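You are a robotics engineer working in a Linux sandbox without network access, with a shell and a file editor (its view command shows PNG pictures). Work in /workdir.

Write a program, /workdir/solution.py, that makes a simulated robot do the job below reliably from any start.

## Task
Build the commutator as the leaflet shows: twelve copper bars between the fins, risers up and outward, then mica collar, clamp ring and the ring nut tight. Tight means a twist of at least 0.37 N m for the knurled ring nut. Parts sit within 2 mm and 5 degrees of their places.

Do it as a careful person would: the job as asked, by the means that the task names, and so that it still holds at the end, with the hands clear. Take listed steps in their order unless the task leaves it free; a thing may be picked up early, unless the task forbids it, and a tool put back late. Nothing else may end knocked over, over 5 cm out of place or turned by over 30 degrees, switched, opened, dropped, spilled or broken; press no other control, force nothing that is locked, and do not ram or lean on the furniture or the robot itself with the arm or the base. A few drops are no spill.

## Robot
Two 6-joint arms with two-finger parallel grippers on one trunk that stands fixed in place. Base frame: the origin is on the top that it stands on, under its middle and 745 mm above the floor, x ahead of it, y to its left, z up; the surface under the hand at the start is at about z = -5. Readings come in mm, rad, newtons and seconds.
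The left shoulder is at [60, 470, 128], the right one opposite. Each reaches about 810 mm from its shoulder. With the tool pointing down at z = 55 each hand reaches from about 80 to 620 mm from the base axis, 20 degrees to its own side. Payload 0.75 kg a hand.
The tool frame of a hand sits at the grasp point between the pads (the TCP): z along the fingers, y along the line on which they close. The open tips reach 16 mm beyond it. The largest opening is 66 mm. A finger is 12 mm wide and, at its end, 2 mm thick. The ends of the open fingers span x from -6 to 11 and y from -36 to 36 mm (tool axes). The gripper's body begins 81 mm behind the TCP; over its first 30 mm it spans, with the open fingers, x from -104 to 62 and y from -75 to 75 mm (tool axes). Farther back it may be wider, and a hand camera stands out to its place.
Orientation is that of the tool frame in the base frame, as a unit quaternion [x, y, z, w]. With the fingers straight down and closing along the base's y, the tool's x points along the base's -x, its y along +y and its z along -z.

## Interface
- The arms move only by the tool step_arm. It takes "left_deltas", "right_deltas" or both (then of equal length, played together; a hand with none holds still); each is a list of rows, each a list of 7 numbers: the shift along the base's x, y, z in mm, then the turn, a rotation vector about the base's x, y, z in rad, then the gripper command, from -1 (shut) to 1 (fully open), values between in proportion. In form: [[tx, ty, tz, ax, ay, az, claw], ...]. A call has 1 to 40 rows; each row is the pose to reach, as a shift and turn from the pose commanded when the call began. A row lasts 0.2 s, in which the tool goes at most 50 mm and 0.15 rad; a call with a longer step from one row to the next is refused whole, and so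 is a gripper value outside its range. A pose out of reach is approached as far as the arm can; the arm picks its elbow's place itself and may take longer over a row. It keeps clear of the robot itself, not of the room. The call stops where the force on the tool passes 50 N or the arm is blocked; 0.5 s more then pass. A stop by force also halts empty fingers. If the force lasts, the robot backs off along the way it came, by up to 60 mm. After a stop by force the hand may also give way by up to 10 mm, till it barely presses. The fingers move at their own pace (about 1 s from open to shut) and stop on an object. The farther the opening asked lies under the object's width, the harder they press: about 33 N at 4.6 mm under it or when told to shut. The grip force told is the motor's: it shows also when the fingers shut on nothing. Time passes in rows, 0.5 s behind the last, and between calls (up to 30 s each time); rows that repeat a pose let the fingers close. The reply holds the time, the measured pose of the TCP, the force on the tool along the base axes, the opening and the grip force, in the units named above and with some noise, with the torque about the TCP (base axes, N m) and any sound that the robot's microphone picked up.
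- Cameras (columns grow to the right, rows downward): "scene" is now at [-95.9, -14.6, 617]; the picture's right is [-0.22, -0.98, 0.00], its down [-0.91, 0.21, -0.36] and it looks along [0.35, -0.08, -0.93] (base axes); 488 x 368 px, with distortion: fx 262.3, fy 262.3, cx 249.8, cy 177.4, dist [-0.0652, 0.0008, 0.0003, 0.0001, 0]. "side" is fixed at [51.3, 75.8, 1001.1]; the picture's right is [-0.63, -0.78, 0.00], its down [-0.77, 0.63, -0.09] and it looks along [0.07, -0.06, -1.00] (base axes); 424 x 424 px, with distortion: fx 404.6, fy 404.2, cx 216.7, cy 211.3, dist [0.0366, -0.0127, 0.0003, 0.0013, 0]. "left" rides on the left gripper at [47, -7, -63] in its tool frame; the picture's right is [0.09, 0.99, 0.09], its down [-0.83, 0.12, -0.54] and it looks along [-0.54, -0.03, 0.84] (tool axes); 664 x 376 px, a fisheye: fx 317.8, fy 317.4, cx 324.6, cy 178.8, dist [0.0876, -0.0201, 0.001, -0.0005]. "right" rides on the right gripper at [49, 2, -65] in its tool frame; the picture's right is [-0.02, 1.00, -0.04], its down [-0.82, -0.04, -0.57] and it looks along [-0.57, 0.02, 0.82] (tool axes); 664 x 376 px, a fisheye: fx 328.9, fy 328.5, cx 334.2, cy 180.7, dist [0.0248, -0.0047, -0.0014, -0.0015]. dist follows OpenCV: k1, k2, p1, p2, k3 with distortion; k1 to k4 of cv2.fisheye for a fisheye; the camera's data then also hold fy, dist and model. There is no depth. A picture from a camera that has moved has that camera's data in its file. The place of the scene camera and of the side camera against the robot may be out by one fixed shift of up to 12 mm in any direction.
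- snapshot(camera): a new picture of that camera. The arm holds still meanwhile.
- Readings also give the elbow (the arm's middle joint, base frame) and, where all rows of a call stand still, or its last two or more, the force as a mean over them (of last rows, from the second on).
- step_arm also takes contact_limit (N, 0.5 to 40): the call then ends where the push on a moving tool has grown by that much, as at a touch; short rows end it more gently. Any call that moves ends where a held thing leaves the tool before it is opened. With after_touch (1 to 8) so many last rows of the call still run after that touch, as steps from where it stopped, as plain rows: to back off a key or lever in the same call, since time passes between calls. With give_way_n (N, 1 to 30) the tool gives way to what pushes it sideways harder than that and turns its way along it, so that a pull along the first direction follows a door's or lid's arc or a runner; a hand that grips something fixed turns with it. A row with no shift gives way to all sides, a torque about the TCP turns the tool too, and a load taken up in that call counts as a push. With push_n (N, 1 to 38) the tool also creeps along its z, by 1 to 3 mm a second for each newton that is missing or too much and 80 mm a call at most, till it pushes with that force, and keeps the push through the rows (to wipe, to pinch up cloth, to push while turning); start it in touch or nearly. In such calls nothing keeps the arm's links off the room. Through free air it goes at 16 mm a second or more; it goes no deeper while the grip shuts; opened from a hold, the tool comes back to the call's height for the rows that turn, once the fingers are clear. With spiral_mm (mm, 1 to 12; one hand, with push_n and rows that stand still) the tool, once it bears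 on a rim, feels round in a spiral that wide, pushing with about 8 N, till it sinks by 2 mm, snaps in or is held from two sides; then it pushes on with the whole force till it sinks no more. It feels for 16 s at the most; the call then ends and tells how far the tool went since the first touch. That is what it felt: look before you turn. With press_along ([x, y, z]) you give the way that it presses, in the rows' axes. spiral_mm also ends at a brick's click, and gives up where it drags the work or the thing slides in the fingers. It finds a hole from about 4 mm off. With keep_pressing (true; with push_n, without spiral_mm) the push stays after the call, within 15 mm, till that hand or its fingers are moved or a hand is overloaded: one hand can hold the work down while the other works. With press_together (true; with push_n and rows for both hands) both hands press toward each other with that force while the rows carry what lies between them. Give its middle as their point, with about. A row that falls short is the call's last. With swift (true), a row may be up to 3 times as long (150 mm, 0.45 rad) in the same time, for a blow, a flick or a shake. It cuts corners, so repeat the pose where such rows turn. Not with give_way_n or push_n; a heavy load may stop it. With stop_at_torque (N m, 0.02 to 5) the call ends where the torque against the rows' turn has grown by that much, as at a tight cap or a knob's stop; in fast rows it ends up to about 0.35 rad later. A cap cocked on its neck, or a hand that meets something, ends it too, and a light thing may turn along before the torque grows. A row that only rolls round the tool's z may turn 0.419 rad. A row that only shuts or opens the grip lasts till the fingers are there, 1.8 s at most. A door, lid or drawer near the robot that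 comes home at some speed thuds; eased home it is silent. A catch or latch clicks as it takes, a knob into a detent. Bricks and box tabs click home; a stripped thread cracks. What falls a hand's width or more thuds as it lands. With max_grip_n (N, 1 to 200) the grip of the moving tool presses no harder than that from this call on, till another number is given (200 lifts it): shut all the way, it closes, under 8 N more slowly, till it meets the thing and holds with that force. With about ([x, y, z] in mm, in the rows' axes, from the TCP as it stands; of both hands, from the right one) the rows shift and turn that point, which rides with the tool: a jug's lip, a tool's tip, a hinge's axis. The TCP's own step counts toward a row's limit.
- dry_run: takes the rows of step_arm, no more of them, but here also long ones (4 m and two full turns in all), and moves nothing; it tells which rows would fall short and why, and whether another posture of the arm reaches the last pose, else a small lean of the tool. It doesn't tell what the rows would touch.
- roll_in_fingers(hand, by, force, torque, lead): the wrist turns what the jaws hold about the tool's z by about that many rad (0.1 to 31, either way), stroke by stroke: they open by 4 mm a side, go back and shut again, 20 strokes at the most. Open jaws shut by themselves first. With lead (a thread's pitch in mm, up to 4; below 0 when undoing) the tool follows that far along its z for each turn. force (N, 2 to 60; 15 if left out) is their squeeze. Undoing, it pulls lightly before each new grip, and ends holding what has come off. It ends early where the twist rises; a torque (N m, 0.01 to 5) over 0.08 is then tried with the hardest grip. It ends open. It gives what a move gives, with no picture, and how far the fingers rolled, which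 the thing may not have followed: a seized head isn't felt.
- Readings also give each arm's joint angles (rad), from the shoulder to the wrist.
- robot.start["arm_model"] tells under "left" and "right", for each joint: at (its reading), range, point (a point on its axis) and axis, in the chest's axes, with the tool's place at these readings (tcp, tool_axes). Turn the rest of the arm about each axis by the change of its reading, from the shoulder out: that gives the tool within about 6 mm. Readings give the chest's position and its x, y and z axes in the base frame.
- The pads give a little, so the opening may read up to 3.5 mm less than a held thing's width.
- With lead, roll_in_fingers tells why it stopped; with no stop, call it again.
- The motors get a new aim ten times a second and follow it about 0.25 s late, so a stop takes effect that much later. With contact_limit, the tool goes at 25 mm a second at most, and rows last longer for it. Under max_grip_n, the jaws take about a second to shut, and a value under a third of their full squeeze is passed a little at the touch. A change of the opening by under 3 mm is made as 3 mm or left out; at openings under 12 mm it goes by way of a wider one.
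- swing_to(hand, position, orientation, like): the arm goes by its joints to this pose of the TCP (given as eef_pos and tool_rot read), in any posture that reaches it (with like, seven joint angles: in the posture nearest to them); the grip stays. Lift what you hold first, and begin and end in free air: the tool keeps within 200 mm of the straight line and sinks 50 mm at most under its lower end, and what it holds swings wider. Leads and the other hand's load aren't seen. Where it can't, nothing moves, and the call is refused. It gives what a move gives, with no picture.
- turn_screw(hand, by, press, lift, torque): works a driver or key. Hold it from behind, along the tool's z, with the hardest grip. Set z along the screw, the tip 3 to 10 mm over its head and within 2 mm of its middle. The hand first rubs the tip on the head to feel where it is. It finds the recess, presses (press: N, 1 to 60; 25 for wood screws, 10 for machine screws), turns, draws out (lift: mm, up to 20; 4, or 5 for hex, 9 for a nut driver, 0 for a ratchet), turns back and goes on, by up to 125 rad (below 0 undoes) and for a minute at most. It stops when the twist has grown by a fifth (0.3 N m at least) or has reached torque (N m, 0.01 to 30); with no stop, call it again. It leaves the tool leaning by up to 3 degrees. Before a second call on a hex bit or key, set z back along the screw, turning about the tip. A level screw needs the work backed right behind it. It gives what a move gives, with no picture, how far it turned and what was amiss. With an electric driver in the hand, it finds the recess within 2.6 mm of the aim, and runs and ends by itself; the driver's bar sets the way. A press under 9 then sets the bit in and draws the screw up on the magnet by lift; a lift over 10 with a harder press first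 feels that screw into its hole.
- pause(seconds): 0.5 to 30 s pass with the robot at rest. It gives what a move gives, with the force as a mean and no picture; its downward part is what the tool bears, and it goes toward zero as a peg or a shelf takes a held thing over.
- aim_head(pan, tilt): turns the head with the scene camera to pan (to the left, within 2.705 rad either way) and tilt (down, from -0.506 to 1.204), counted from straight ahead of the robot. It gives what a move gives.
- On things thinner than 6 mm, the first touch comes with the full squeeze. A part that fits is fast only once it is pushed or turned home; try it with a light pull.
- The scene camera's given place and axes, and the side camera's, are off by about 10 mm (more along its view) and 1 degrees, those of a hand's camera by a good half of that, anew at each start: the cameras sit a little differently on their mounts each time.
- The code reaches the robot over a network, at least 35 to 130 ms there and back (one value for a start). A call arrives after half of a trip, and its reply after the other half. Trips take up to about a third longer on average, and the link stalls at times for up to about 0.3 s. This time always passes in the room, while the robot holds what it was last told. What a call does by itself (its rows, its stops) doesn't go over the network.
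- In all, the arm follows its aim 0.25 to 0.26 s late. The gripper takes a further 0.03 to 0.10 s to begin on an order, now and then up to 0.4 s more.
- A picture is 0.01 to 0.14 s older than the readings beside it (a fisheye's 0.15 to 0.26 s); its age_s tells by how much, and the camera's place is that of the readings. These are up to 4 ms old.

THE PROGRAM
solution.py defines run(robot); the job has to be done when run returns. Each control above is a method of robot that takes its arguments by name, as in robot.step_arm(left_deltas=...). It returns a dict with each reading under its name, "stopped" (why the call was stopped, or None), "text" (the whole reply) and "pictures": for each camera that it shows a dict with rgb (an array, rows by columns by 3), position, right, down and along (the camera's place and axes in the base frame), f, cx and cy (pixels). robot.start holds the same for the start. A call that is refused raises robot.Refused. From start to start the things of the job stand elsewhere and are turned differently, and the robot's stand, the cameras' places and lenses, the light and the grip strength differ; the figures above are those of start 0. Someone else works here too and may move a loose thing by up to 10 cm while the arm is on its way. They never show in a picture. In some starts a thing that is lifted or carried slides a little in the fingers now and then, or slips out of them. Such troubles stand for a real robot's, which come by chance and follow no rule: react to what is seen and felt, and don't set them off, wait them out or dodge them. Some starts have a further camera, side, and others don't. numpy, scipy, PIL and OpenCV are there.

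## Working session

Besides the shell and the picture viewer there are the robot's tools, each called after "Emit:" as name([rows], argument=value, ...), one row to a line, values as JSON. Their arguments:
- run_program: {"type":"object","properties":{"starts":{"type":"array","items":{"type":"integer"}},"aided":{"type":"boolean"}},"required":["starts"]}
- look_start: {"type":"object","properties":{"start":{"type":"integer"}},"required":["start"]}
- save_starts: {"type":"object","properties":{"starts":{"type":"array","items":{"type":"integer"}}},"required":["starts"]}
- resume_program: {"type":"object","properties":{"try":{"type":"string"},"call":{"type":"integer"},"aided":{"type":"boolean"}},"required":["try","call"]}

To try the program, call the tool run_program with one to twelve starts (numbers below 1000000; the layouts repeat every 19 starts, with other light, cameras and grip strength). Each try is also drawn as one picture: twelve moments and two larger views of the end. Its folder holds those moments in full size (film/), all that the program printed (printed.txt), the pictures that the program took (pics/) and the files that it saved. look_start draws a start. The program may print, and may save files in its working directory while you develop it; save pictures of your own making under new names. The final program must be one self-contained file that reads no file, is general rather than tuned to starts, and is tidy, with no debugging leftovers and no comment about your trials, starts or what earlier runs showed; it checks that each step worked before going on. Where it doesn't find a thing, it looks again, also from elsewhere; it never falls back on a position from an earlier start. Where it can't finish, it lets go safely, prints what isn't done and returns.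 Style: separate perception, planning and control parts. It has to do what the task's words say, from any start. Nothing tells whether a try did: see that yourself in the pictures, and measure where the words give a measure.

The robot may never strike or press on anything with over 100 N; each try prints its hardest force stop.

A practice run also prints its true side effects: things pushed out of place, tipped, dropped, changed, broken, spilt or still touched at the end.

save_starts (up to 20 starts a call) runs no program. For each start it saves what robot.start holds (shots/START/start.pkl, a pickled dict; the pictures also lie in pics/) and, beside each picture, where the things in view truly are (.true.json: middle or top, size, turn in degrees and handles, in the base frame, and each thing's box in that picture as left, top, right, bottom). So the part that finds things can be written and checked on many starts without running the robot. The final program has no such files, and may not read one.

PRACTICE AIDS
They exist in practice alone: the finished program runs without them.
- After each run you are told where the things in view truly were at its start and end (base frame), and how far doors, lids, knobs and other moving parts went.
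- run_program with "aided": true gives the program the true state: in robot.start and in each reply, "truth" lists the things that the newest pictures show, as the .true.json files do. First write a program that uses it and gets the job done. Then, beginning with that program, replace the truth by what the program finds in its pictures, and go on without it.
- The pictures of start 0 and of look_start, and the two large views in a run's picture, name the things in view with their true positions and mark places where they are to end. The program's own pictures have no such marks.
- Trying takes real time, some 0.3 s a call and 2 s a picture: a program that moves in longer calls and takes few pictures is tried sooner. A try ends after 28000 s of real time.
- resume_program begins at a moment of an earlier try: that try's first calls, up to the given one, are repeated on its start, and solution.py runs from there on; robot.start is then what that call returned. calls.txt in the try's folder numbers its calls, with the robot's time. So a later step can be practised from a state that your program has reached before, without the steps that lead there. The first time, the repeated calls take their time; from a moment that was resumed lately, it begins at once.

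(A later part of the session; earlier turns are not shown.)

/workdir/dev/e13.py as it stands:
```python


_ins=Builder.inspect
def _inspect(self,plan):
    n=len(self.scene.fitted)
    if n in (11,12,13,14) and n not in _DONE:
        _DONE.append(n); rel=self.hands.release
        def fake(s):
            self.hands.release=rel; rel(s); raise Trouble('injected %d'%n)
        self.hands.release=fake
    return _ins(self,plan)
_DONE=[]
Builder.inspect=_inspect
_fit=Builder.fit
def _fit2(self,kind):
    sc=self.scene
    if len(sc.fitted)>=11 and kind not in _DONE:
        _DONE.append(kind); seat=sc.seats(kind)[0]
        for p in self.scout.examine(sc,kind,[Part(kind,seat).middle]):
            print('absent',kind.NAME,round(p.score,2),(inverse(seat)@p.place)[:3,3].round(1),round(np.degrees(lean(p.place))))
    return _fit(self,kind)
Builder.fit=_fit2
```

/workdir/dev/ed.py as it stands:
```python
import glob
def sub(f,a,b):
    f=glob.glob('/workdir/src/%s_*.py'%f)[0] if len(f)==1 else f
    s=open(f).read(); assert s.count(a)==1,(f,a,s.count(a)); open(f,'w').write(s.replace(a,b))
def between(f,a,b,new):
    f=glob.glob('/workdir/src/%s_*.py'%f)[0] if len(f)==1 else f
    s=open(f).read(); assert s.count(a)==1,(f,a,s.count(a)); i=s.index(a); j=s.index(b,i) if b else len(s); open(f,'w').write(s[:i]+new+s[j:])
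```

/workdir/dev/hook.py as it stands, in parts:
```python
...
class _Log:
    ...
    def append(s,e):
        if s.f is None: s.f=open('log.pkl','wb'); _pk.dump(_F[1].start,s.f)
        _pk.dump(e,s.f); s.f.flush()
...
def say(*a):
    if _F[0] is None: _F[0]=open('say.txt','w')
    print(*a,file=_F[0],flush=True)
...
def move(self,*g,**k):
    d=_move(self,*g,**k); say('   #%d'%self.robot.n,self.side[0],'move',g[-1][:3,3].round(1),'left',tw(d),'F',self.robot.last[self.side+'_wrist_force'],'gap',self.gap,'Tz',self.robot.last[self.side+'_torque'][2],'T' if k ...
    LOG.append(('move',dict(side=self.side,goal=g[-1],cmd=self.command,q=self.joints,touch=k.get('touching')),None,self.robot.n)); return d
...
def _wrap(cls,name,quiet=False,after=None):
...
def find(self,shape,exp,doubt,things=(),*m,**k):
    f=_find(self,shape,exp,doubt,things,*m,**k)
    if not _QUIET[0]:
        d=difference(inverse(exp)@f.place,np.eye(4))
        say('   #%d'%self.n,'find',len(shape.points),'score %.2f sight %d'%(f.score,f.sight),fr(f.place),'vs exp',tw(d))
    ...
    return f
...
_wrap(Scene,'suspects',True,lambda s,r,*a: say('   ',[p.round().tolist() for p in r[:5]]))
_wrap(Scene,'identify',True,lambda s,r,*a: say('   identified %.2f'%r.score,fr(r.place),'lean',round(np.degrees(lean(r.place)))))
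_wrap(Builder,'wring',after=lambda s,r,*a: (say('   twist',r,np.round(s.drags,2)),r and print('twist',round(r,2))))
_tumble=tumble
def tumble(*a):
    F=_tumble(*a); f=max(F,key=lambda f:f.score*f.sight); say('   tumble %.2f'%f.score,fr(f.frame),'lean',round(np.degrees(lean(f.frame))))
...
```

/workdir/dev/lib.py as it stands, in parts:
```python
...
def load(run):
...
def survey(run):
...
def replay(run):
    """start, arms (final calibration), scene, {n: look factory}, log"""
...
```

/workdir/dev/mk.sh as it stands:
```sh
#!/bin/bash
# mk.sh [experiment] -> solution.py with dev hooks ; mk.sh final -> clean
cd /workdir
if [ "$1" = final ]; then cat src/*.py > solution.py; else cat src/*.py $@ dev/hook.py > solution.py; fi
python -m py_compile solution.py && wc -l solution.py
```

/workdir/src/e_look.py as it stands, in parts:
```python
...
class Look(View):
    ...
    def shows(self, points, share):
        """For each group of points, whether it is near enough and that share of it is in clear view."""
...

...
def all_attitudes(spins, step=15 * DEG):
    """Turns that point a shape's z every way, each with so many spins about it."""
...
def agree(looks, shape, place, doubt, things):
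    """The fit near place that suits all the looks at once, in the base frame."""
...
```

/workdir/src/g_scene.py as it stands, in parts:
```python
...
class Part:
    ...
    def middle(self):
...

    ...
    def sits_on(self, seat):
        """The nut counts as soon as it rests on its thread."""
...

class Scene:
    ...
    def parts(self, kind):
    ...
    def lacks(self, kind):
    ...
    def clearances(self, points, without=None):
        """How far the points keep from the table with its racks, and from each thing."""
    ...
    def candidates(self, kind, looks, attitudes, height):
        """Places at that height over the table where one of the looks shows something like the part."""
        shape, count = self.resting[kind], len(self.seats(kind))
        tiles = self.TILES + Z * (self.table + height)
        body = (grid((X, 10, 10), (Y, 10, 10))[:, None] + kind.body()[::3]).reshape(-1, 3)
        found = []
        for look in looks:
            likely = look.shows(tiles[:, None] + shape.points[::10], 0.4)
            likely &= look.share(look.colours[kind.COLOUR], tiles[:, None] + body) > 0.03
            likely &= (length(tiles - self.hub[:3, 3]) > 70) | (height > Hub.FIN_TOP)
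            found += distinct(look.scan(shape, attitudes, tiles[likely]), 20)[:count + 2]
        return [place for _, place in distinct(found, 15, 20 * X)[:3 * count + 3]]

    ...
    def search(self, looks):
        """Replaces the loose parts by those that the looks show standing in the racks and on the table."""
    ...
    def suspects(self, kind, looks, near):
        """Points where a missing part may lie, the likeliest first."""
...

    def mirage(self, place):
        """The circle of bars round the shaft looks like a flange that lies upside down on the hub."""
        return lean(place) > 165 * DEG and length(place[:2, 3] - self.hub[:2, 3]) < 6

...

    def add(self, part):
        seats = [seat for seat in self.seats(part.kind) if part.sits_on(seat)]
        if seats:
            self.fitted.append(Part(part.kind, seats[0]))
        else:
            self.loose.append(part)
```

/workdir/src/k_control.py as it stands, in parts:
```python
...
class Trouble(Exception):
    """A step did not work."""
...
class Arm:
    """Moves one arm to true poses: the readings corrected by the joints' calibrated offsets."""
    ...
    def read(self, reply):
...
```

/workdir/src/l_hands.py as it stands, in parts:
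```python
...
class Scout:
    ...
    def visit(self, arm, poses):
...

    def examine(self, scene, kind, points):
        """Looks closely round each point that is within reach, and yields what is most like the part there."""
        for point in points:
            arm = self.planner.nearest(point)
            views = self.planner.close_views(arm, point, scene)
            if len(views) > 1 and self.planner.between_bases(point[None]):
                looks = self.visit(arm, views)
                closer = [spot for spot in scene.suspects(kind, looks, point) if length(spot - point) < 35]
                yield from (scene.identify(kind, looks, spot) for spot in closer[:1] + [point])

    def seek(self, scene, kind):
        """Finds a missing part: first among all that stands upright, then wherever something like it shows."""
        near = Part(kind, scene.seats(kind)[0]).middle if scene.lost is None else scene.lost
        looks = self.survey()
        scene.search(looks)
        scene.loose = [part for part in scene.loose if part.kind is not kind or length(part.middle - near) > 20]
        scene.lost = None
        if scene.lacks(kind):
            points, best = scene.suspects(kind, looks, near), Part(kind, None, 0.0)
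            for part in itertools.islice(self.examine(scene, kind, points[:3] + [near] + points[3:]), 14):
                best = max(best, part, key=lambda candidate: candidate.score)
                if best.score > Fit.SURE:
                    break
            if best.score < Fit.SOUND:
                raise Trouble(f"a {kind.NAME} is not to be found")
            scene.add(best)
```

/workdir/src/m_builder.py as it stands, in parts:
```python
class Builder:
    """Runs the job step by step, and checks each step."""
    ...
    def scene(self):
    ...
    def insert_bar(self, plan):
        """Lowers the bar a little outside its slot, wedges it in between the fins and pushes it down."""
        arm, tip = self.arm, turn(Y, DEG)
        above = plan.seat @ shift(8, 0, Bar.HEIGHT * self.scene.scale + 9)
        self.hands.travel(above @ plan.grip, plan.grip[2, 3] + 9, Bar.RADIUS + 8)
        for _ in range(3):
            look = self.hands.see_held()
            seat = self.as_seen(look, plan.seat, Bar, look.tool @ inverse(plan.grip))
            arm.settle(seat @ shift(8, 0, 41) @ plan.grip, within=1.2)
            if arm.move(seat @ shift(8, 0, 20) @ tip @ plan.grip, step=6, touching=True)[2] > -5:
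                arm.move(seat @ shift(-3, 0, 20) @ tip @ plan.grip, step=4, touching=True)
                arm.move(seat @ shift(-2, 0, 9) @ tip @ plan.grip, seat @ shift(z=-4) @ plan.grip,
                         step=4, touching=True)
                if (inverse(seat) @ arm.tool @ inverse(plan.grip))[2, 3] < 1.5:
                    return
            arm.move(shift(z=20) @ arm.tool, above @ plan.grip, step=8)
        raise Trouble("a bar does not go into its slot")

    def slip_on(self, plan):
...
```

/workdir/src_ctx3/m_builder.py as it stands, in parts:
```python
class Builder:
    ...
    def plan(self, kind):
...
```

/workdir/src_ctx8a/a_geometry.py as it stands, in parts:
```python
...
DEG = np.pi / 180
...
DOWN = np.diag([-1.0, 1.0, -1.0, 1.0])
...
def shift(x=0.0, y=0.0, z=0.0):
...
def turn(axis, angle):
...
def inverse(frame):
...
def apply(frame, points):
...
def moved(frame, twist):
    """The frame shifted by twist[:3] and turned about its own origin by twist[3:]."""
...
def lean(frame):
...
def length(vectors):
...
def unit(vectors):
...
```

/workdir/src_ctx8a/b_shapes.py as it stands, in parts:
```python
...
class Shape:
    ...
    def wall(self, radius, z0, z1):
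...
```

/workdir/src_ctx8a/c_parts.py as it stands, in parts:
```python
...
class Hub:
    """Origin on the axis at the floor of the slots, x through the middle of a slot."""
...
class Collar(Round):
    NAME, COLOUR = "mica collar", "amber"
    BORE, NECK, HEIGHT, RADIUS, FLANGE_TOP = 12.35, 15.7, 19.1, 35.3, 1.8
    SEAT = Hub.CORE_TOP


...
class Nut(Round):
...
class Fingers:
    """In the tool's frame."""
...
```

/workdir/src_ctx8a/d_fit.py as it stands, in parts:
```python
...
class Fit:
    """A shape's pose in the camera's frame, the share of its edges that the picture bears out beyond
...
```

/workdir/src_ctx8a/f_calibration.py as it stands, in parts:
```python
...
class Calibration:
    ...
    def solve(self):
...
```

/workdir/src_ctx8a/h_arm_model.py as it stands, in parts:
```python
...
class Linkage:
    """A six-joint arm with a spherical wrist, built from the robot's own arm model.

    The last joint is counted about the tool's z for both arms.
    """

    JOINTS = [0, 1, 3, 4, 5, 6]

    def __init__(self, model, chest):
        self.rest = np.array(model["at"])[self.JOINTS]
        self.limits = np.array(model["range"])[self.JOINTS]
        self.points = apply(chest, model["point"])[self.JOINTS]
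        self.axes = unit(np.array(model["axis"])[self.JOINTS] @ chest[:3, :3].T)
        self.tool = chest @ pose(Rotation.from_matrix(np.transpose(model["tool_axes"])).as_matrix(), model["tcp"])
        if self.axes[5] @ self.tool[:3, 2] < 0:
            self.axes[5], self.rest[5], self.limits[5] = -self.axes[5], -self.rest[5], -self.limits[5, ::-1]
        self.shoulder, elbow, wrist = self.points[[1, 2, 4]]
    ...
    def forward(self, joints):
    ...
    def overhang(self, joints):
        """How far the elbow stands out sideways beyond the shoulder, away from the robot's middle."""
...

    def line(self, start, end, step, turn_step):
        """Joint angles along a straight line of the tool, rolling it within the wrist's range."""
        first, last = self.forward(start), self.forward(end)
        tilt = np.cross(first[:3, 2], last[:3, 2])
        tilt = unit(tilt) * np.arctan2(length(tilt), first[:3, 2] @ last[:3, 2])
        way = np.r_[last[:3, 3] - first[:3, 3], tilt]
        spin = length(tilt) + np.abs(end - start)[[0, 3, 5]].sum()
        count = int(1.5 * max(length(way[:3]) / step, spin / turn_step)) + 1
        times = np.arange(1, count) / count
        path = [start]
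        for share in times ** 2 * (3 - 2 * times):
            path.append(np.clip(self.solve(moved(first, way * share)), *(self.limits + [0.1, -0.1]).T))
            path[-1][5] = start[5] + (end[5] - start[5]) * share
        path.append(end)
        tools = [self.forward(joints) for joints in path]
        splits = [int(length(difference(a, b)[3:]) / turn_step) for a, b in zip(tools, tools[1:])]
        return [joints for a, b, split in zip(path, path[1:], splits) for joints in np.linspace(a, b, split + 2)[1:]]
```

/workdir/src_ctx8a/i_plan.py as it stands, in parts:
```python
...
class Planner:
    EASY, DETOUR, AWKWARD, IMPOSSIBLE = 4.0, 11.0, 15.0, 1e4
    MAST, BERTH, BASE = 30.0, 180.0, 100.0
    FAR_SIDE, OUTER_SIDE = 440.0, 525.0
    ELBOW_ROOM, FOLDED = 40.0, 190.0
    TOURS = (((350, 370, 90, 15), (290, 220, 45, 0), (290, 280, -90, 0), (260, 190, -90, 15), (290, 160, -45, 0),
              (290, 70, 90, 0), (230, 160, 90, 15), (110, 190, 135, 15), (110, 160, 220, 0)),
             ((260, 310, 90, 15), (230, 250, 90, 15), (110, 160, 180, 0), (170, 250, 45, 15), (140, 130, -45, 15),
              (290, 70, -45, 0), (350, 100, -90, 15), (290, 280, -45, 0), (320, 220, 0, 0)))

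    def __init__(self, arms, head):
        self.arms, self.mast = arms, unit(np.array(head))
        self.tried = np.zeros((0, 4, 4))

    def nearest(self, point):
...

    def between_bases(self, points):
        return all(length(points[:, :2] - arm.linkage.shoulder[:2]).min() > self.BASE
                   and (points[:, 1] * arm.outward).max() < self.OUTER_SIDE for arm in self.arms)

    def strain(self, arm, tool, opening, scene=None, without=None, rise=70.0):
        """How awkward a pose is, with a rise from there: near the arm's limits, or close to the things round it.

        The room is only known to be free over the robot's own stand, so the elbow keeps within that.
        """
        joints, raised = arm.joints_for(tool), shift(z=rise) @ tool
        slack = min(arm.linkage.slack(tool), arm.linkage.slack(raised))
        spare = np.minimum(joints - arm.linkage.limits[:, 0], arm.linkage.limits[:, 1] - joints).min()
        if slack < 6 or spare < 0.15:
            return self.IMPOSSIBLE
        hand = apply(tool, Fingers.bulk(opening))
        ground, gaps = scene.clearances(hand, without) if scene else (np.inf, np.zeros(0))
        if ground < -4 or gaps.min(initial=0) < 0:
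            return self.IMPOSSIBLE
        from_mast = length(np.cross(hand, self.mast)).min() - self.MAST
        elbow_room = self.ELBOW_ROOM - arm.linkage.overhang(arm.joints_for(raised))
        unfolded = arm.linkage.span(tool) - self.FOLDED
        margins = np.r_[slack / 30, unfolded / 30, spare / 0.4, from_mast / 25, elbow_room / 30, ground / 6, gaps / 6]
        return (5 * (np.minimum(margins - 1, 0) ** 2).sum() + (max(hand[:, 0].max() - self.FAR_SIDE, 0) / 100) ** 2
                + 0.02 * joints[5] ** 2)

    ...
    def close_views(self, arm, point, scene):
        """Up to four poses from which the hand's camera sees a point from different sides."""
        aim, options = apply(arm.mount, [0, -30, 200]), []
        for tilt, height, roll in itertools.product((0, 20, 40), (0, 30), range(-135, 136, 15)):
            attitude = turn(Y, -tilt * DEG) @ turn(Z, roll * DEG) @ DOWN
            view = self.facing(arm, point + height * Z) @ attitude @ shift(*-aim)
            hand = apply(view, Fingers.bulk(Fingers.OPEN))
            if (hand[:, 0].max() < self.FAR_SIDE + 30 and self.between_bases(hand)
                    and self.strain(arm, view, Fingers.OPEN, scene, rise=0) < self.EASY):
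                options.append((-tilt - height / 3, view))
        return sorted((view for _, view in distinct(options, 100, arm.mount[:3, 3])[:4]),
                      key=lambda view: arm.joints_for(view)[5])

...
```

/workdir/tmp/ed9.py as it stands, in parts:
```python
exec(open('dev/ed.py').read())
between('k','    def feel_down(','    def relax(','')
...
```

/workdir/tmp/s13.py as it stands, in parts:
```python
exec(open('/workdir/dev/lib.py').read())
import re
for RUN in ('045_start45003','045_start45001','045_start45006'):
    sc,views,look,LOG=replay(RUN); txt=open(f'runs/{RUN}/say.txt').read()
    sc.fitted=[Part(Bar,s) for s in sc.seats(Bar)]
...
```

```bash
cd /workdir && python - <<'EOF'
exec(open('dev/ed.py').read())
between('g','''    def mirage(self, place):''','''    def add(self, part):''','''    def explained(self, part):
        """Whether known things account for a find. The circle of bars looks like a flange that lies upside down."""
        mirage = lean(part.place) > 165 * DEG and length(part.place[:2, 3] - self.hub[:2, 3]) < 6
        known = self.loose + [other for other in self.fitted if other.kind is part.kind]
        return mirage or any(length(part.middle - other.middle) < 10 for other in known)

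    def seated(self, kind, looks, point):
        """The part, if close looks show it in a seat near that point. Of the collar little shows among the bars."""
        doubt = np.array([1.3, 1.3, 1.3, 0.05, 0.05, 0.05 if kind is Bar else 0.001])
        for seat in self.seats(kind):
            if length(Part(kind, seat).middle - point) < 45:
                fit = agree(looks, self.shapes[kind], seat, doubt, self.things())
                if fit.score > (Fit.FAINT if kind is Collar else Fit.SURE) and Part(kind, fit.frame).sits_on(seat):
                    return Part(kind, seat)
        return None

    def identify(self, kind, looks, point):
        """The part as close looks show it at about that point, however it lies.

        It scores nothing if it would reach into the table or another thing.
        """
        shape, attitudes = self.shapes[kind], all_attitudes(12 if kind is Bar else 1)
        places = [shift(*point) @ attitude @ shift(*-kind.middle()) for attitude in attitudes]
        things = [thing for thing in self.things() if length(thing[1][:3, 3] - point) < 120]
        doubt = np.array([4, 4, 4, 0.15, 0.15, 0.25 if kind is Bar else 0.001])
        fits = [fit for fit in tumble(looks, shape, places, doubt, things) if not self.explained(Part(kind, fit.frame))]
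        fit = max(fits, key=lambda fit: fit.score * fit.sight, default=Fit(places[0]))
        part = Part(kind, fit.frame, fit.score)
        if kind is Nut and lean(part.place) > np.pi / 2:
            part.place = part.place @ shift(z=Nut.HEIGHT * self.scale) @ turn(X, np.pi)
        points = apply(part.place, shape.points)
        part.score *= self.clearances(points)[1].min(initial=points[:, 2].min() - self.table) > -5
        return part

''')
sub('g','''            likely &= (length(tiles - self.hub[:3, 3]) > 70) | (height > Hub.FIN_TOP)
''','''            likely &= (length(tiles[:, :2] - self.hub[:2, 3]) < 68) == (height > Hub.FIN_TOP)
''')
between('l','''    def examine(self''',None,'''    def examine(self, scene, kind, points):
        """Looks closely round each point that is within reach, and yields what is most like the part there."""
        for point in points:
            arm = self.planner.nearest(point)
            views = self.planner.close_views(arm, point, scene)
            if len(views) > 1 and self.planner.in_work_area(point[None]):
                looks = self.visit(arm, views)
                closer = [spot for spot in scene.suspects(kind, looks, point) if length(spot - point) < 35]
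                for spot in closer[:1] + [point]:
                    yield scene.seated(kind, looks, spot) or scene.identify(kind, looks, spot)

    def track_down(self, scene, kind, points):
        """The best find round the points, if there is a sound one."""
        best = Part(kind, None, 0.0)
        for part in itertools.islice(self.examine(scene, kind, points), 14):
            best = max(best, part, key=lambda candidate: candidate.score)
            if best.score > Fit.SURE:
                break
        return best if best.score > Fit.SOUND else None

    def seek(self, scene, kind):
        """Finds a missing part: first among all that stands upright, then wherever something like it shows.

        One that seems to stand just where it was lost may be askew, so it gets a closer look too.
        """
        near = Part(kind, scene.seats(kind)[0]).middle if scene.lost is None else scene.lost
        looks = self.survey()
        scene.search(looks)
        there = [part for part in scene.parts(kind) if length(part.middle - near) < 20]
        scene.loose = [part for part in scene.loose if part not in there]
        scene.lost = None
        if there and there[0].score > Fit.SURE:
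            scene.add(self.track_down(scene, kind, [there[0].middle]) or there[0])
        elif scene.lacks(kind):
            points = scene.suspects(kind, looks, near)
            part = self.track_down(scene, kind, points[:3] + [near] + points[3:])
            if part is None:
                raise Trouble(f"a {kind.NAME} is not to be found")
            scene.add(part)


''')
sub('i','''    def between_bases(self, points):
        return all(length(points[:, :2] - arm.linkage.shoulder[:2]).min() > self.BASE
                   and (points[:, 1] * arm.outward).max() < self.OUTER_SIDE for arm in self.arms)
''','''    def in_work_area(self, points):
        """Between the arms' bases, and short of the leaflet."""
        return (points[:, 0].max() < self.FAR_SIDE + 30 and np.abs(points[:, 1]).max() < self.OUTER_SIDE
                and all(length(points[:, :2] - arm.linkage.shoulder[:2]).min() > self.BASE for arm in self.arms))
''')
sub('i','''            if (hand[:, 0].max() < self.FAR_SIDE + 30 and self.between_bases(hand)
                    and self.strain(arm, view, Fingers.OPEN, scene, rise=0) < self.EASY):
''','''            if self.in_work_area(hand) and self.strain(arm, view, Fingers.OPEN, scene, rise=0) < self.EASY:
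''')
sub('i','''    ELBOW_ROOM, FOLDED = 40.0, 190.0
''','''    FOLDED = 190.0
''')
sub('i','''elbow_room = self.ELBOW_ROOM -''','''elbow_room = Linkage.ELBOW_ROOM -''')
sub('h','''    JOINTS = [0, 1, 3, 4, 5, 6]
''','''    JOINTS = [0, 1, 3, 4, 5, 6]
    ELBOW_ROOM = 40.0
''')
sub('h','''    def line(self, start, end, step, turn_step):
        """Joint angles along a straight line of the tool, rolling it within the wrist's range."""
''','''    def unfolded(self, tool, room):
        """Joint angles for a pose, taken as far out from the shoulder as keeps the elbow's overhang within room."""
        outward = unit((apply(tool, self.wrist) - self.shoulder) * (X + Y))
        options = (self.solve(shift(*outward * distance) @ tool) for distance in range(0, 100, 2))
        return next((joints for joints in options if self.overhang(joints) < room), self.solve(tool))

    def line(self, start, end, step, turn_step):
        """Joint angles along a straight line of the tool, rolling it within the wrist's range.

        The line bulges where it would fold the arm so far that the elbow might meet a wall.
        """
''')
sub('h','''        path = [start]
        for share in times ** 2 * (3 - 2 * times):
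            path.append(np.clip(self.solve(moved(first, way * share)), *(self.limits + [0.1, -0.1]).T))
''','''        path, room = [start], max(self.ELBOW_ROOM, self.overhang(start), self.overhang(end)) + 1
        for share in times ** 2 * (3 - 2 * times):
            path.append(np.clip(self.unfolded(moved(first, way * share), room), *(self.limits + [0.1, -0.1]).T))
''')
s=open('dev/hook.py').read()
s=s.replace("_wrap(Builder,'wring'","_wrap(Scene,'seated',True,lambda s,r,*a: say('   seated',r is not None))\n_wrap(Builder,'wring'")
open('dev/hook.py','w').write(s)
EOF
grep -n "between_bases\|ELBOW_ROOM" src/*.py; cat > tmp/s14.py <<'EOF'
exec(open('/workdir/dev/lib.py').read())
import re
for RUN in ('045_start45003','045_start45001','045_start45006','045_start45008'):
    sc,views,look,LOG=replay(RUN); txt=open(f'runs/{RUN}/say.txt').read()
    head,tail=txt.split('TROUBLE injected 11')
    tgt=np.array(re.findall(r'plan .*-> \[(.*?)\]',head)[-1].split(),float)[:3]
    seats=sc.seats(Bar); seat=min(seats,key=lambda s:length(s[:3,3]-tgt))
    sc.fitted=[Part(Bar,s) for s in seats if s is not seat]; mid=Part(Bar,seat).middle
    for tag,t in (('absent',head),('present',tail.split('mica collar\n')[0] if 0 else tail.split('CHOOSE')[0])):
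        for p,n in re.findall(r'examined \[(.*?)\] [234]\n(?:.*move.*\n)+#(\d+) SUSPECTS copper',t):
            p=np.array(p.split(),float); n=int(n)
            if length(p-mid)>70: continue
            L=[look(m) for m in sorted(m for m in views if m<=n)[-4:]]
            f=agree(L,sc.shapes[Bar],seat,np.array([1.3,1.3,1.3,.05,.05,.05]),sc.things())
            q=sc.identify(Bar,L,p)
            print(RUN[-5:],tag,n,round(length(p-mid)),'seat',round(f.score,2),round(f.sight),'identify',round(q.score,2),(inverse(seat)@q.place)[:3,3].round(),round(np.degrees(lean(q.place))))
st,LOG=load('045_start45001')
class Rb: start=st
a=Arm(Rb,'right'); K=a.linkage
path=K.line(K.solve(shift(340,-370,200)@DOWN),K.solve(shift(-68,-195,175)@DOWN),40,.12)
print([round(K.overhang(q)) for q in path]); print([K.forward(q)[:2,3].round().tolist() for q in path][::3])
EOF
python tmp/s14.py
```

```text
src/h_arm_model.py:13:    ELBOW_ROOM = 40.0
src/h_arm_model.py:89:        path, room = [start], max(self.ELBOW_ROOM, self.overhang(start), self.overhang(end)) + 1
src/i_plan.py:114:        elbow_room = Linkage.ELBOW_ROOM - arm.linkage.overhang(arm.joints_for(raised))
45003 absent 516 1 seat 0.08 369 identify 0.17 [-1.  1. -1.] 2
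45003 present 817 1 seat 0.52 433 identify 0.53 [ 1. -0.  0.] 1
45001 absent 365 1 seat 0.13 383 identify 0.15 [ 2. -0.  0.] 4
45001 present 444 12 seat 0.45 388 identify 0.45 [-0.  1.  1.] 2
45006 present 475 15 seat 0.54 406 identify 0.54 [-1. -0.  0.] 0
45008 present 401 35 seat 0.48 373 identify 0.0 [-39.  -0.  10.] 52
45008 present 411 45 seat 0.43 332 identify 0.13 [-20.  -3.  52.] 101
[0, 1, 2, 3, 5, 7, 10, 13, 17, 21, 26, 32, 39, 40, 40, 40, 41, 40, 40, 40, 39, 39, 40, 39, 39, 40, 40, 39, 40, 40, 40, 35, 27, 20, 14, 8, 4, -1, -4, -6, -8, -8]
[[339.0, -370.0], [330.0, -366.0], [310.0, -357.0], [282.0, -345.0], [247.0, -330.0], [227.0, -293.0], [189.0, -256.0], [137.0, -227.0], [82.0, -214.0], [35.0, -215.0], [1.0, -223.0], [-29.0, -212.0], [-52.0, -202.0], [-65.0, -196.0]]
```

```bash
cd /workdir && python - <<'EOF'
exec(open('dev/ed.py').read())
sub('m','''        raise Trouble("a bar does not go into its slot")
''','''        self.scene.lost = Part(Bar, plan.seat).middle
        raise Trouble("a bar does not go into its slot")
''')
EOF
for i in 8 9 10 11; do echo == e$i; cat dev/e$i.py | cut -c1-200 | head -32; done; python - <<'EOF'
s=open('/workdir/dev/e13.py').read(); open('/workdir/dev/e13.py','w').write(s[:s.index('_fit=Builder.fit')])
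EOF
dev/mk.sh dev/e13.py
```

```text
== e8
REPLAY=('011_start6',426)
def tighten(self):
    scene = self.scene; robot=self.robot
    def tr(tag):
        r=robot.snapshot(camera=arm.side); T=r['truth']; T=T['things'] if isinstance(T,dict) else T
        say('>>',tag,'q5 %.1f'%np.degrees(arm.joints[5]),'tq',arm.torque[2],'gap',arm.gap,[(t['yaw'],t['centre'][2]) for t in T if 'nut' in t['name']],[t['yaw'] for t in T if 'clamp' in t['name']])
    over = shift(z=50) @ scene.fitted[-1].place @ DOWN
    self.use(max(self.arms, key=lambda arm: arm.linkage.slack(over)))
    arm = self.arm
    self.travel(over @ turn(Z, -Arm.ROLL - arm.joints_for(over)[5]))
    height = 7
    for i in range(14):
        height = self.grasp_nut(height, 12)
        if i==4: tr('grasped')
        try:
            arm.roll(2 * Arm.ROLL, Nut.PITCH, stop_at_torque=0.2)
        except Trouble:
            break
        height -= 1.2
        self.release(arm.gap + 13)
    tr('stop')
    self.release(arm.gap + 13); tr('released')
    height = self.grasp_nut(height, 200); tr('regrip')
    arm.roll(125*DEG,Nut.PITCH)
    for _ in range(70):
        arm.roll((4 if arm.torque[2]<.3 else 1.5)*DEG, Nut.PITCH); tr('step')
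        if arm.torque[2] > 1.5 or arm.joints[5]>2.8: break
    self.release(arm.gap + 13); tr('released')
Builder.tighten=tighten
== e9
# data collection: let parts go on the way, then look at them (aided)
def drop_on_way(self, plan, share):
    arm=self.arm; kind=plan.part.kind
    if kind is Bar: goal,hang,rad=plan.seat @ shift(8, 0, Bar.HEIGHT * self.scene.scale + 9)@plan.grip, plan.grip[2, 3] + 9, 24
    else: goal,hang,rad=plan.seat @ shift(z=Hub.SHAFT_TOP - kind.SEAT + 15) @ plan.grip, plan.grip[2, 3] + 15, kind.RADIUS + 15
    path=[arm.joints]
    for g in self.planner.route(arm.tool,goal,self.scene.obstacles(),hang,rad): path+=arm.linkage.line(path[-1],arm.joints_for(g),40,.12)
    n=int(share*(len(path)-1))
    aims=[arm.lag.aim(j,np.zeros(6),arm.load) for j in path[1:n+3]]; aims+=aims[-1:]*3
    rows=[difference(a,arm.command).tolist()+[-1 if i<n else 1] for i,a in enumerate(aims)]
    if len(rows)>40:
        k=len(rows)-30; arm.play(aims[:k]); aims=aims[k:]; n-=k
        rows=[difference(a,arm.command).tolist()+[-1 if i<n else 1] for i,a in enumerate(aims)]
    try: r=self.robot.step_arm(**{arm.side+'_deltas':rows})
    except self.robot.Refused: r=self.robot.step_arm(**{arm.side+'_deltas':[[0]*6+[1]]*4}); aims=[arm.command]
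    arm.read(r); arm.load=0; arm.opening=66; arm.command=aims[-1]
    say('DROPPED',kind.NAME,round(share,2),arm.tool[:3,3])
    LOG.append(('drop',dict(kind=kind.NAME,at=arm.tool[:3,3]),None,self.robot.n))
    arm.move(shift(z=30)@arm.tool)
def build(self):
    self.prepare(); sc=self.scene
    rng=np.random.default_rng(int(abs(sc.hub[0,3])*7)//40)
    for _ in range(2): self.fit(Bar)
    for i,kind in enumerate((Bar,)*4+(Collar,ClampRing,Nut)):
        plan=self.planner.choose(sc,kind,self.arm if i!=2 else [a for a in self.arms if a is not self.arm][0])
        self.use(plan.arm)
        try: self.take(plan); drop_on_way(self,plan,rng.uniform(0,.2) if i%2==0 else rng.uniform(.3,1.))
        except Trouble as t: say('TROUBLE',t)
    LOG.append(('scene',dict(loose=[(p.kind.NAME,p.place) for p in sc.loose],fitted=[(p.kind.NAME,p.place) for p in sc.fitted],pockets=sc.pockets),None,self.robot.n))
    T={}
    _l=Builder.look
    def look(s):
== e10
# practice only: open the fingers on the way now and then, to exercise the recovery
DROP=dict(p={Bar:.4,Collar:.3,ClampRing:.8,Nut:.4},most=7,stop=None,seed=1)
_travel=Hands.travel; _D=dict(n=0,last=False,rng=None)
def travel(self,goal,hang=40.,radius=50.):
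    plan=self.held; arm=self.arm
    if plan and plan.arm is arm and plan.seat is not None:
        if _D['rng'] is None: _D['rng']=np.random.default_rng([DROP['seed'],int(abs(arm.robot.start['left_eef_pos'][0])*10),int(arm.robot.start['pictures']['left']['f']*10)])
        rng=_D['rng']
        if not _D['last'] and _D['n']<DROP['most'] and rng.random()<DROP['p'][plan.part.kind]:
            _D['n']+=1; _D['last']=True
            path=[arm.joints]
            for g in self.planner.route(arm.tool,goal,self.scene.obstacles(),hang,radius): path+=arm.linkage.line(path[-1],arm.joints_for(g),40,.12)
            share=rng.uniform(0.1,1); n=int(share*(len(path)-1))
            aims=[arm.lag.aim(j,np.zeros(6),arm.load) for j in path[1:n+3]]; aims+=aims[-1:]*7
            if len(aims)>40: k=len(aims)-30; arm.play(aims[:k]); aims=aims[k:]; n-=k
            op=2*(arm.gap+9)/66-1
            r=arm.robot.step_arm(**{arm.side+'_deltas':[difference(a,arm.command).tolist()+[op if n<=i<n+3 else -1] for i,a in enumerate(aims)]}); arm.read(r); arm.command=aims[-1]
            if r['stopped']: arm.lag.restart(); arm.command=arm.lag.aim(arm.joints,np.zeros(6),arm.load)
            say('DROPPED',plan.part.kind.NAME,round(share,2),arm.tool[:3,3])
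            raise Trouble('let go %s no %d at %.2f'%(plan.part.kind.NAME,_D['n'],share))
        _D['last']=False
    return _travel(self,goal,hang,radius)
Hands.travel=travel
Builder.SETBACKS=24
_step=Builder.step
def step(self):
    _step(self)
    if DROP['stop'] and len(self.scene.fitted)>=DROP['stop']: self.tight=True
Builder.step=step
== e11
REPLAY=('030_start2018',495)
def _leave(self):
    arm=self.arm
    for dz,roll,dx in ((0,0,0),(0,8,0),(0,16,0),(0,24,0),(-3,0,0),(-3,8,0),(-3,16,0),(-3,24,0),(2.5,0,0),(2.5,12,0)):
        h,grip=self.over_nut(0.5,(40+roll)*DEG)
        arm.settle(shift(z=dz)@grip@shift(dx),within=1.0,tries=4)
        arm.grip(0); arm.relax(); T=[]; G=[arm.gap]
        for k in range(14):
            try: arm.roll(1.5*DEG,0)
            except Trouble: break
            T.append(int(round(arm.torque[2]*100))); G.append(arm.gap)
        print(dz,roll,'F',arm.robot.last[arm.side+'_grip_force'],T,G[0],min(G),max(G))
        arm.grip(min(arm.gap+13,66))
Builder.leave=_leave
2176 solution.py
```

Emit:
run_program(starts=[45003,45008,45001])

```text
start 45003: the program ran to its end; ended at 2245 s after 837 calls; force stops 0; side effects: none; picture: runs/046_start45003/film.png
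truly, at the start (base frame, mm): copper bar middle [30.0, 199.0, 22.0], turned -1.0 degrees; copper bar middle [29.0, 156.0, 22.0], turned -1.0 degrees; copper bar middle [28.0, 113.0, 22.0], turned -10.0 degrees; copper bar middle [98.0, 198.0, 22.0], turned -1.0 degrees; copper bar middle [97.0, 154.0, 22.0], turned 2.0 degrees; copper bar middle [96.0, 110.0, 22.0], turned -1.0 degrees; copper bar middle [78.0, -188.0, 22.0], turned 3.0 degrees; copper bar middle [80.0, -232.0, 22.0], turned 3.0 degrees; copper bar middle [83.0, -275.0, 22.0], turned 3.0 degrees; copper bar middle [146.0, -184.0, 22.0], turned 3.0 degrees; copper bar middle [148.0, -228.0, 22.0], turned 3.0 degrees; copper bar middle [150.0, -272.0, 22.0], turned -9.0 degrees; mica collar middle [292.0, -151.0, 2.0], turned -110.0 degrees; steel clamp ring middle [262.0, 132.0, 4.0], turned -54.0 degrees; knurled ring nut middle [292.0, -263.0, -2.0], turned -101.0 degrees; leaflet middle [514.0, 33.0, 125.0], turned -88.0 degrees
truly, at the end (base frame, mm): copper bar middle [206.0, 18.0, 40.0], turned 89.0 degrees; copper bar middle [185.0, 13.0, 40.0], turned 118.0 degrees; copper bar middle [169.0, -2.0, 40.0], turned 149.0 degrees; copper bar middle [241.0, -4.0, 40.0], turned 29.0 degrees; copper bar middle [226.0, 12.0, 40.0], turned 59.0 degrees; copper bar middle [247.0, -25.0, 40.0], turned -1.0 degrees; copper bar middle [168.0, -44.0, 40.0], turned -151.0 degrees; copper bar middle [183.0, -60.0, 40.0], turned -121.0 degrees; copper bar middle [162.0, -23.0, 40.0], turned 179.0 degrees; copper bar middle [203.0, -66.0, 40.0], turned -91.0 degrees; copper bar middle [225.0, -61.0, 40.0], turned -62.0 degrees; copper bar middle [241.0, -46.0, 40.0], turned -32.0 degrees; mica collar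 middle [205.0, -23.0, 60.0], turned -89.0 degrees; steel clamp ring middle [205.0, -23.0, 64.0], turned -57.0 degrees; knurled ring nut middle [205.0, -24.0, 82.0], turned -111.0 degrees; pocket block middle [109.0, -230.0, 1.0], turned -87.0 degrees
trouble #242 stopped in row 4 (right hand): the held thing left the tool; the commanded pose is now the
trouble #406 injected 11
trouble #521 injected 12
trouble #606 injected 13
trouble #687 injected 14
twist 0.65
Done: twelve bars, the collar and the clamp ring are fitted, and the ring nut is tight.
cpu 400 MB 252

start 45008: the program ran to its end; ended at 1760 s after 727 calls; force stops 0; side effects: none; picture: runs/046_start45008/film.png
truly, at the start (base frame, mm): copper bar middle [209.0, 205.0, 23.0], turned -5.0 degrees; copper bar middle [199.0, 165.0, 23.0], turned -14.0 degrees; copper bar middle [189.0, 124.0, 23.0], turned -14.0 degrees; copper bar middle [272.0, 189.0, 23.0], turned -14.0 degrees; copper bar middle [262.0, 149.0, 23.0], turned -14.0 degrees; copper bar middle [252.0, 109.0, 23.0], turned -14.0 degrees; copper bar middle [165.0, -195.0, 23.0], turned 48.0 degrees; copper bar middle [196.0, -223.0, 23.0], turned 48.0 degrees; copper bar middle [227.0, -251.0, 23.0], turned 48.0 degrees; copper bar middle [209.0, -147.0, 23.0], turned 48.0 degrees; copper bar middle [240.0, -175.0, 23.0], turned 48.0 degrees; copper bar middle [270.0, -202.0, 23.0], turned 36.0 degrees; mica collar middle [387.0, 143.0, 4.0], turned -104.0 degrees; steel clamp ring middle [397.0, -149.0, 6.0], turned -112.0 degrees; knurled ring nut middle [421.0, -246.0, 1.0], turned -76.0 degrees; pocket block middle [226.0, 158.0, 3.0], turned -104.0 degrees
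truly, at the end (base frame, mm): copper bar middle [278.0, 14.0, 40.0], turned 98.0 degrees; copper bar middle [259.0, 6.0, 40.0], turned 127.0 degrees; copper bar middle [246.0, -11.0, 40.0], turned 157.0 degrees; copper bar middle [314.0, -2.0, 40.0], turned 38.0 degrees; copper bar middle [323.0, -21.0, 40.0], turned 8.0 degrees; copper bar middle [298.0, 10.0, 40.0], turned 69.0 degrees; copper bar middle [243.0, -32.0, 40.0], turned -173.0 degrees; copper bar middle [268.0, -63.0, 40.0], turned -111.0 degrees; copper bar middle [307.0, -58.0, 40.0], turned -52.0 degrees; copper bar middle [251.0, -51.0, 40.0], turned -142.0 degrees; copper bar middle [289.0, -66.0, 40.0], turned -81.0 degrees; copper bar middle [320.0, -42.0, 40.0], turned -22.0 degrees; mica collar middle [283.0, -27.0, 59.0], turned 39.0 degrees; steel clamp ring middle [283.0, -26.0, 63.0], turned -150.0 degrees; knurled ring nut middle [283.0, -26.0, 80.0], turned -170.0 degrees; pocket block middle [214.0, -202.0, 3.0], turned -42.0 degrees
trouble #325 injected 11
trouble #411 injected 12
trouble #492 injected 13
trouble #571 injected 14
twist 0.63
Done: twelve bars, the collar and the clamp ring are fitted, and the ring nut is tight.
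cpu 182 MB 248

start 45001: the program ran to its end; ended at 1844 s after 738 calls; force stops 0; side effects: none; picture: runs/046_start45001/film.png
truly, at the start (base frame, mm): copper bar middle [121.0, 251.0, 22.0], turned 8.0 degrees; copper bar middle [127.0, 209.0, 22.0], turned 20.0 degrees; copper bar middle [133.0, 166.0, 22.0], turned 14.0 degrees; copper bar middle [187.0, 260.0, 22.0], turned 8.0 degrees; copper bar middle [193.0, 218.0, 22.0], turned 8.0 degrees; copper bar middle [198.0, 175.0, 22.0], turned 8.0 degrees; copper bar middle [157.0, -76.0, 22.0], turned 8.0 degrees; copper bar middle [163.0, -118.0, 22.0], turned 8.0 degrees; copper bar middle [169.0, -161.0, 22.0], turned 8.0 degrees; copper bar middle [223.0, -67.0, 22.0], turned 8.0 degrees; copper bar middle [229.0, -109.0, 22.0], turned 8.0 degrees; copper bar middle [235.0, -151.0, 22.0], turned 8.0 degrees; mica collar middle [363.0, -240.0, 2.0], turned 18.0 degrees; steel clamp ring middle [353.0, -47.0, 4.0], turned -77.0 degrees; knurled ring nut middle [353.0, 145.0, -1.0], turned -98.0 degrees; leaflet middle [510.0, 134.0, 131.0], turned -80.0 degrees
truly, at the end (base frame, mm): copper bar middle [189.0, 104.0, 39.0], turned 98.0 degrees; copper bar middle [170.0, 96.0, 39.0], turned 127.0 degrees; copper bar middle [157.0, 79.0, 39.0], turned 158.0 degrees; copper bar middle [236.0, 69.0, 39.0], turned 9.0 degrees; copper bar middle [227.0, 89.0, 39.0], turned 39.0 degrees; copper bar middle [211.0, 102.0, 39.0], turned 68.0 degrees; copper bar middle [162.0, 38.0, 39.0], turned -141.0 degrees; copper bar middle [154.0, 58.0, 39.0], turned -173.0 degrees; copper bar middle [180.0, 26.0, 39.0], turned -111.0 degrees; copper bar middle [200.0, 23.0, 39.0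], turned -82.0 degrees; copper bar middle [220.0, 31.0, 39.0], turned -53.0 degrees; copper bar middle [233.0, 48.0, 39.0], turned -21.0 degrees; mica collar middle [195.0, 63.0, 59.0], turned -108.0 degrees; steel clamp ring middle [194.0, 64.0, 63.0], turned -92.0 degrees; knurled ring nut middle [195.0, 63.0, 81.0], turned 99.0 degrees; leaflet middle [510.0, 134.0, 131.0], turned -80.0 degrees
trouble #323 injected 11
trouble #408 injected 12
trouble #496 injected 13
trouble #571 injected 14
twist 0.64
Done: twelve bars, the collar and the clamp ring are fitted, and the ring nut is tight.
cpu 210 MB 252
```

```bash
cd /workdir && cp -r src src_ctx9a && grep -c "leant" runs/046*/say.txt; sed -e 's/^DROP=.*/DROP=dict(p={Bar:.2,Collar:.5,ClampRing:.3,Nut:.3},most=4,stop=None,seed=5)/' -e 's/share=rng.uniform(0.1,1)/share=rng.uniform(0.35,1)/' dev/e10.py > dev/e14.py && dev/mk.sh dev/e14.py
```

```text
runs/046_start45001/say.txt:0
runs/046_start45003/say.txt:0
runs/046_start45008/say.txt:0
2192 solution.py
```

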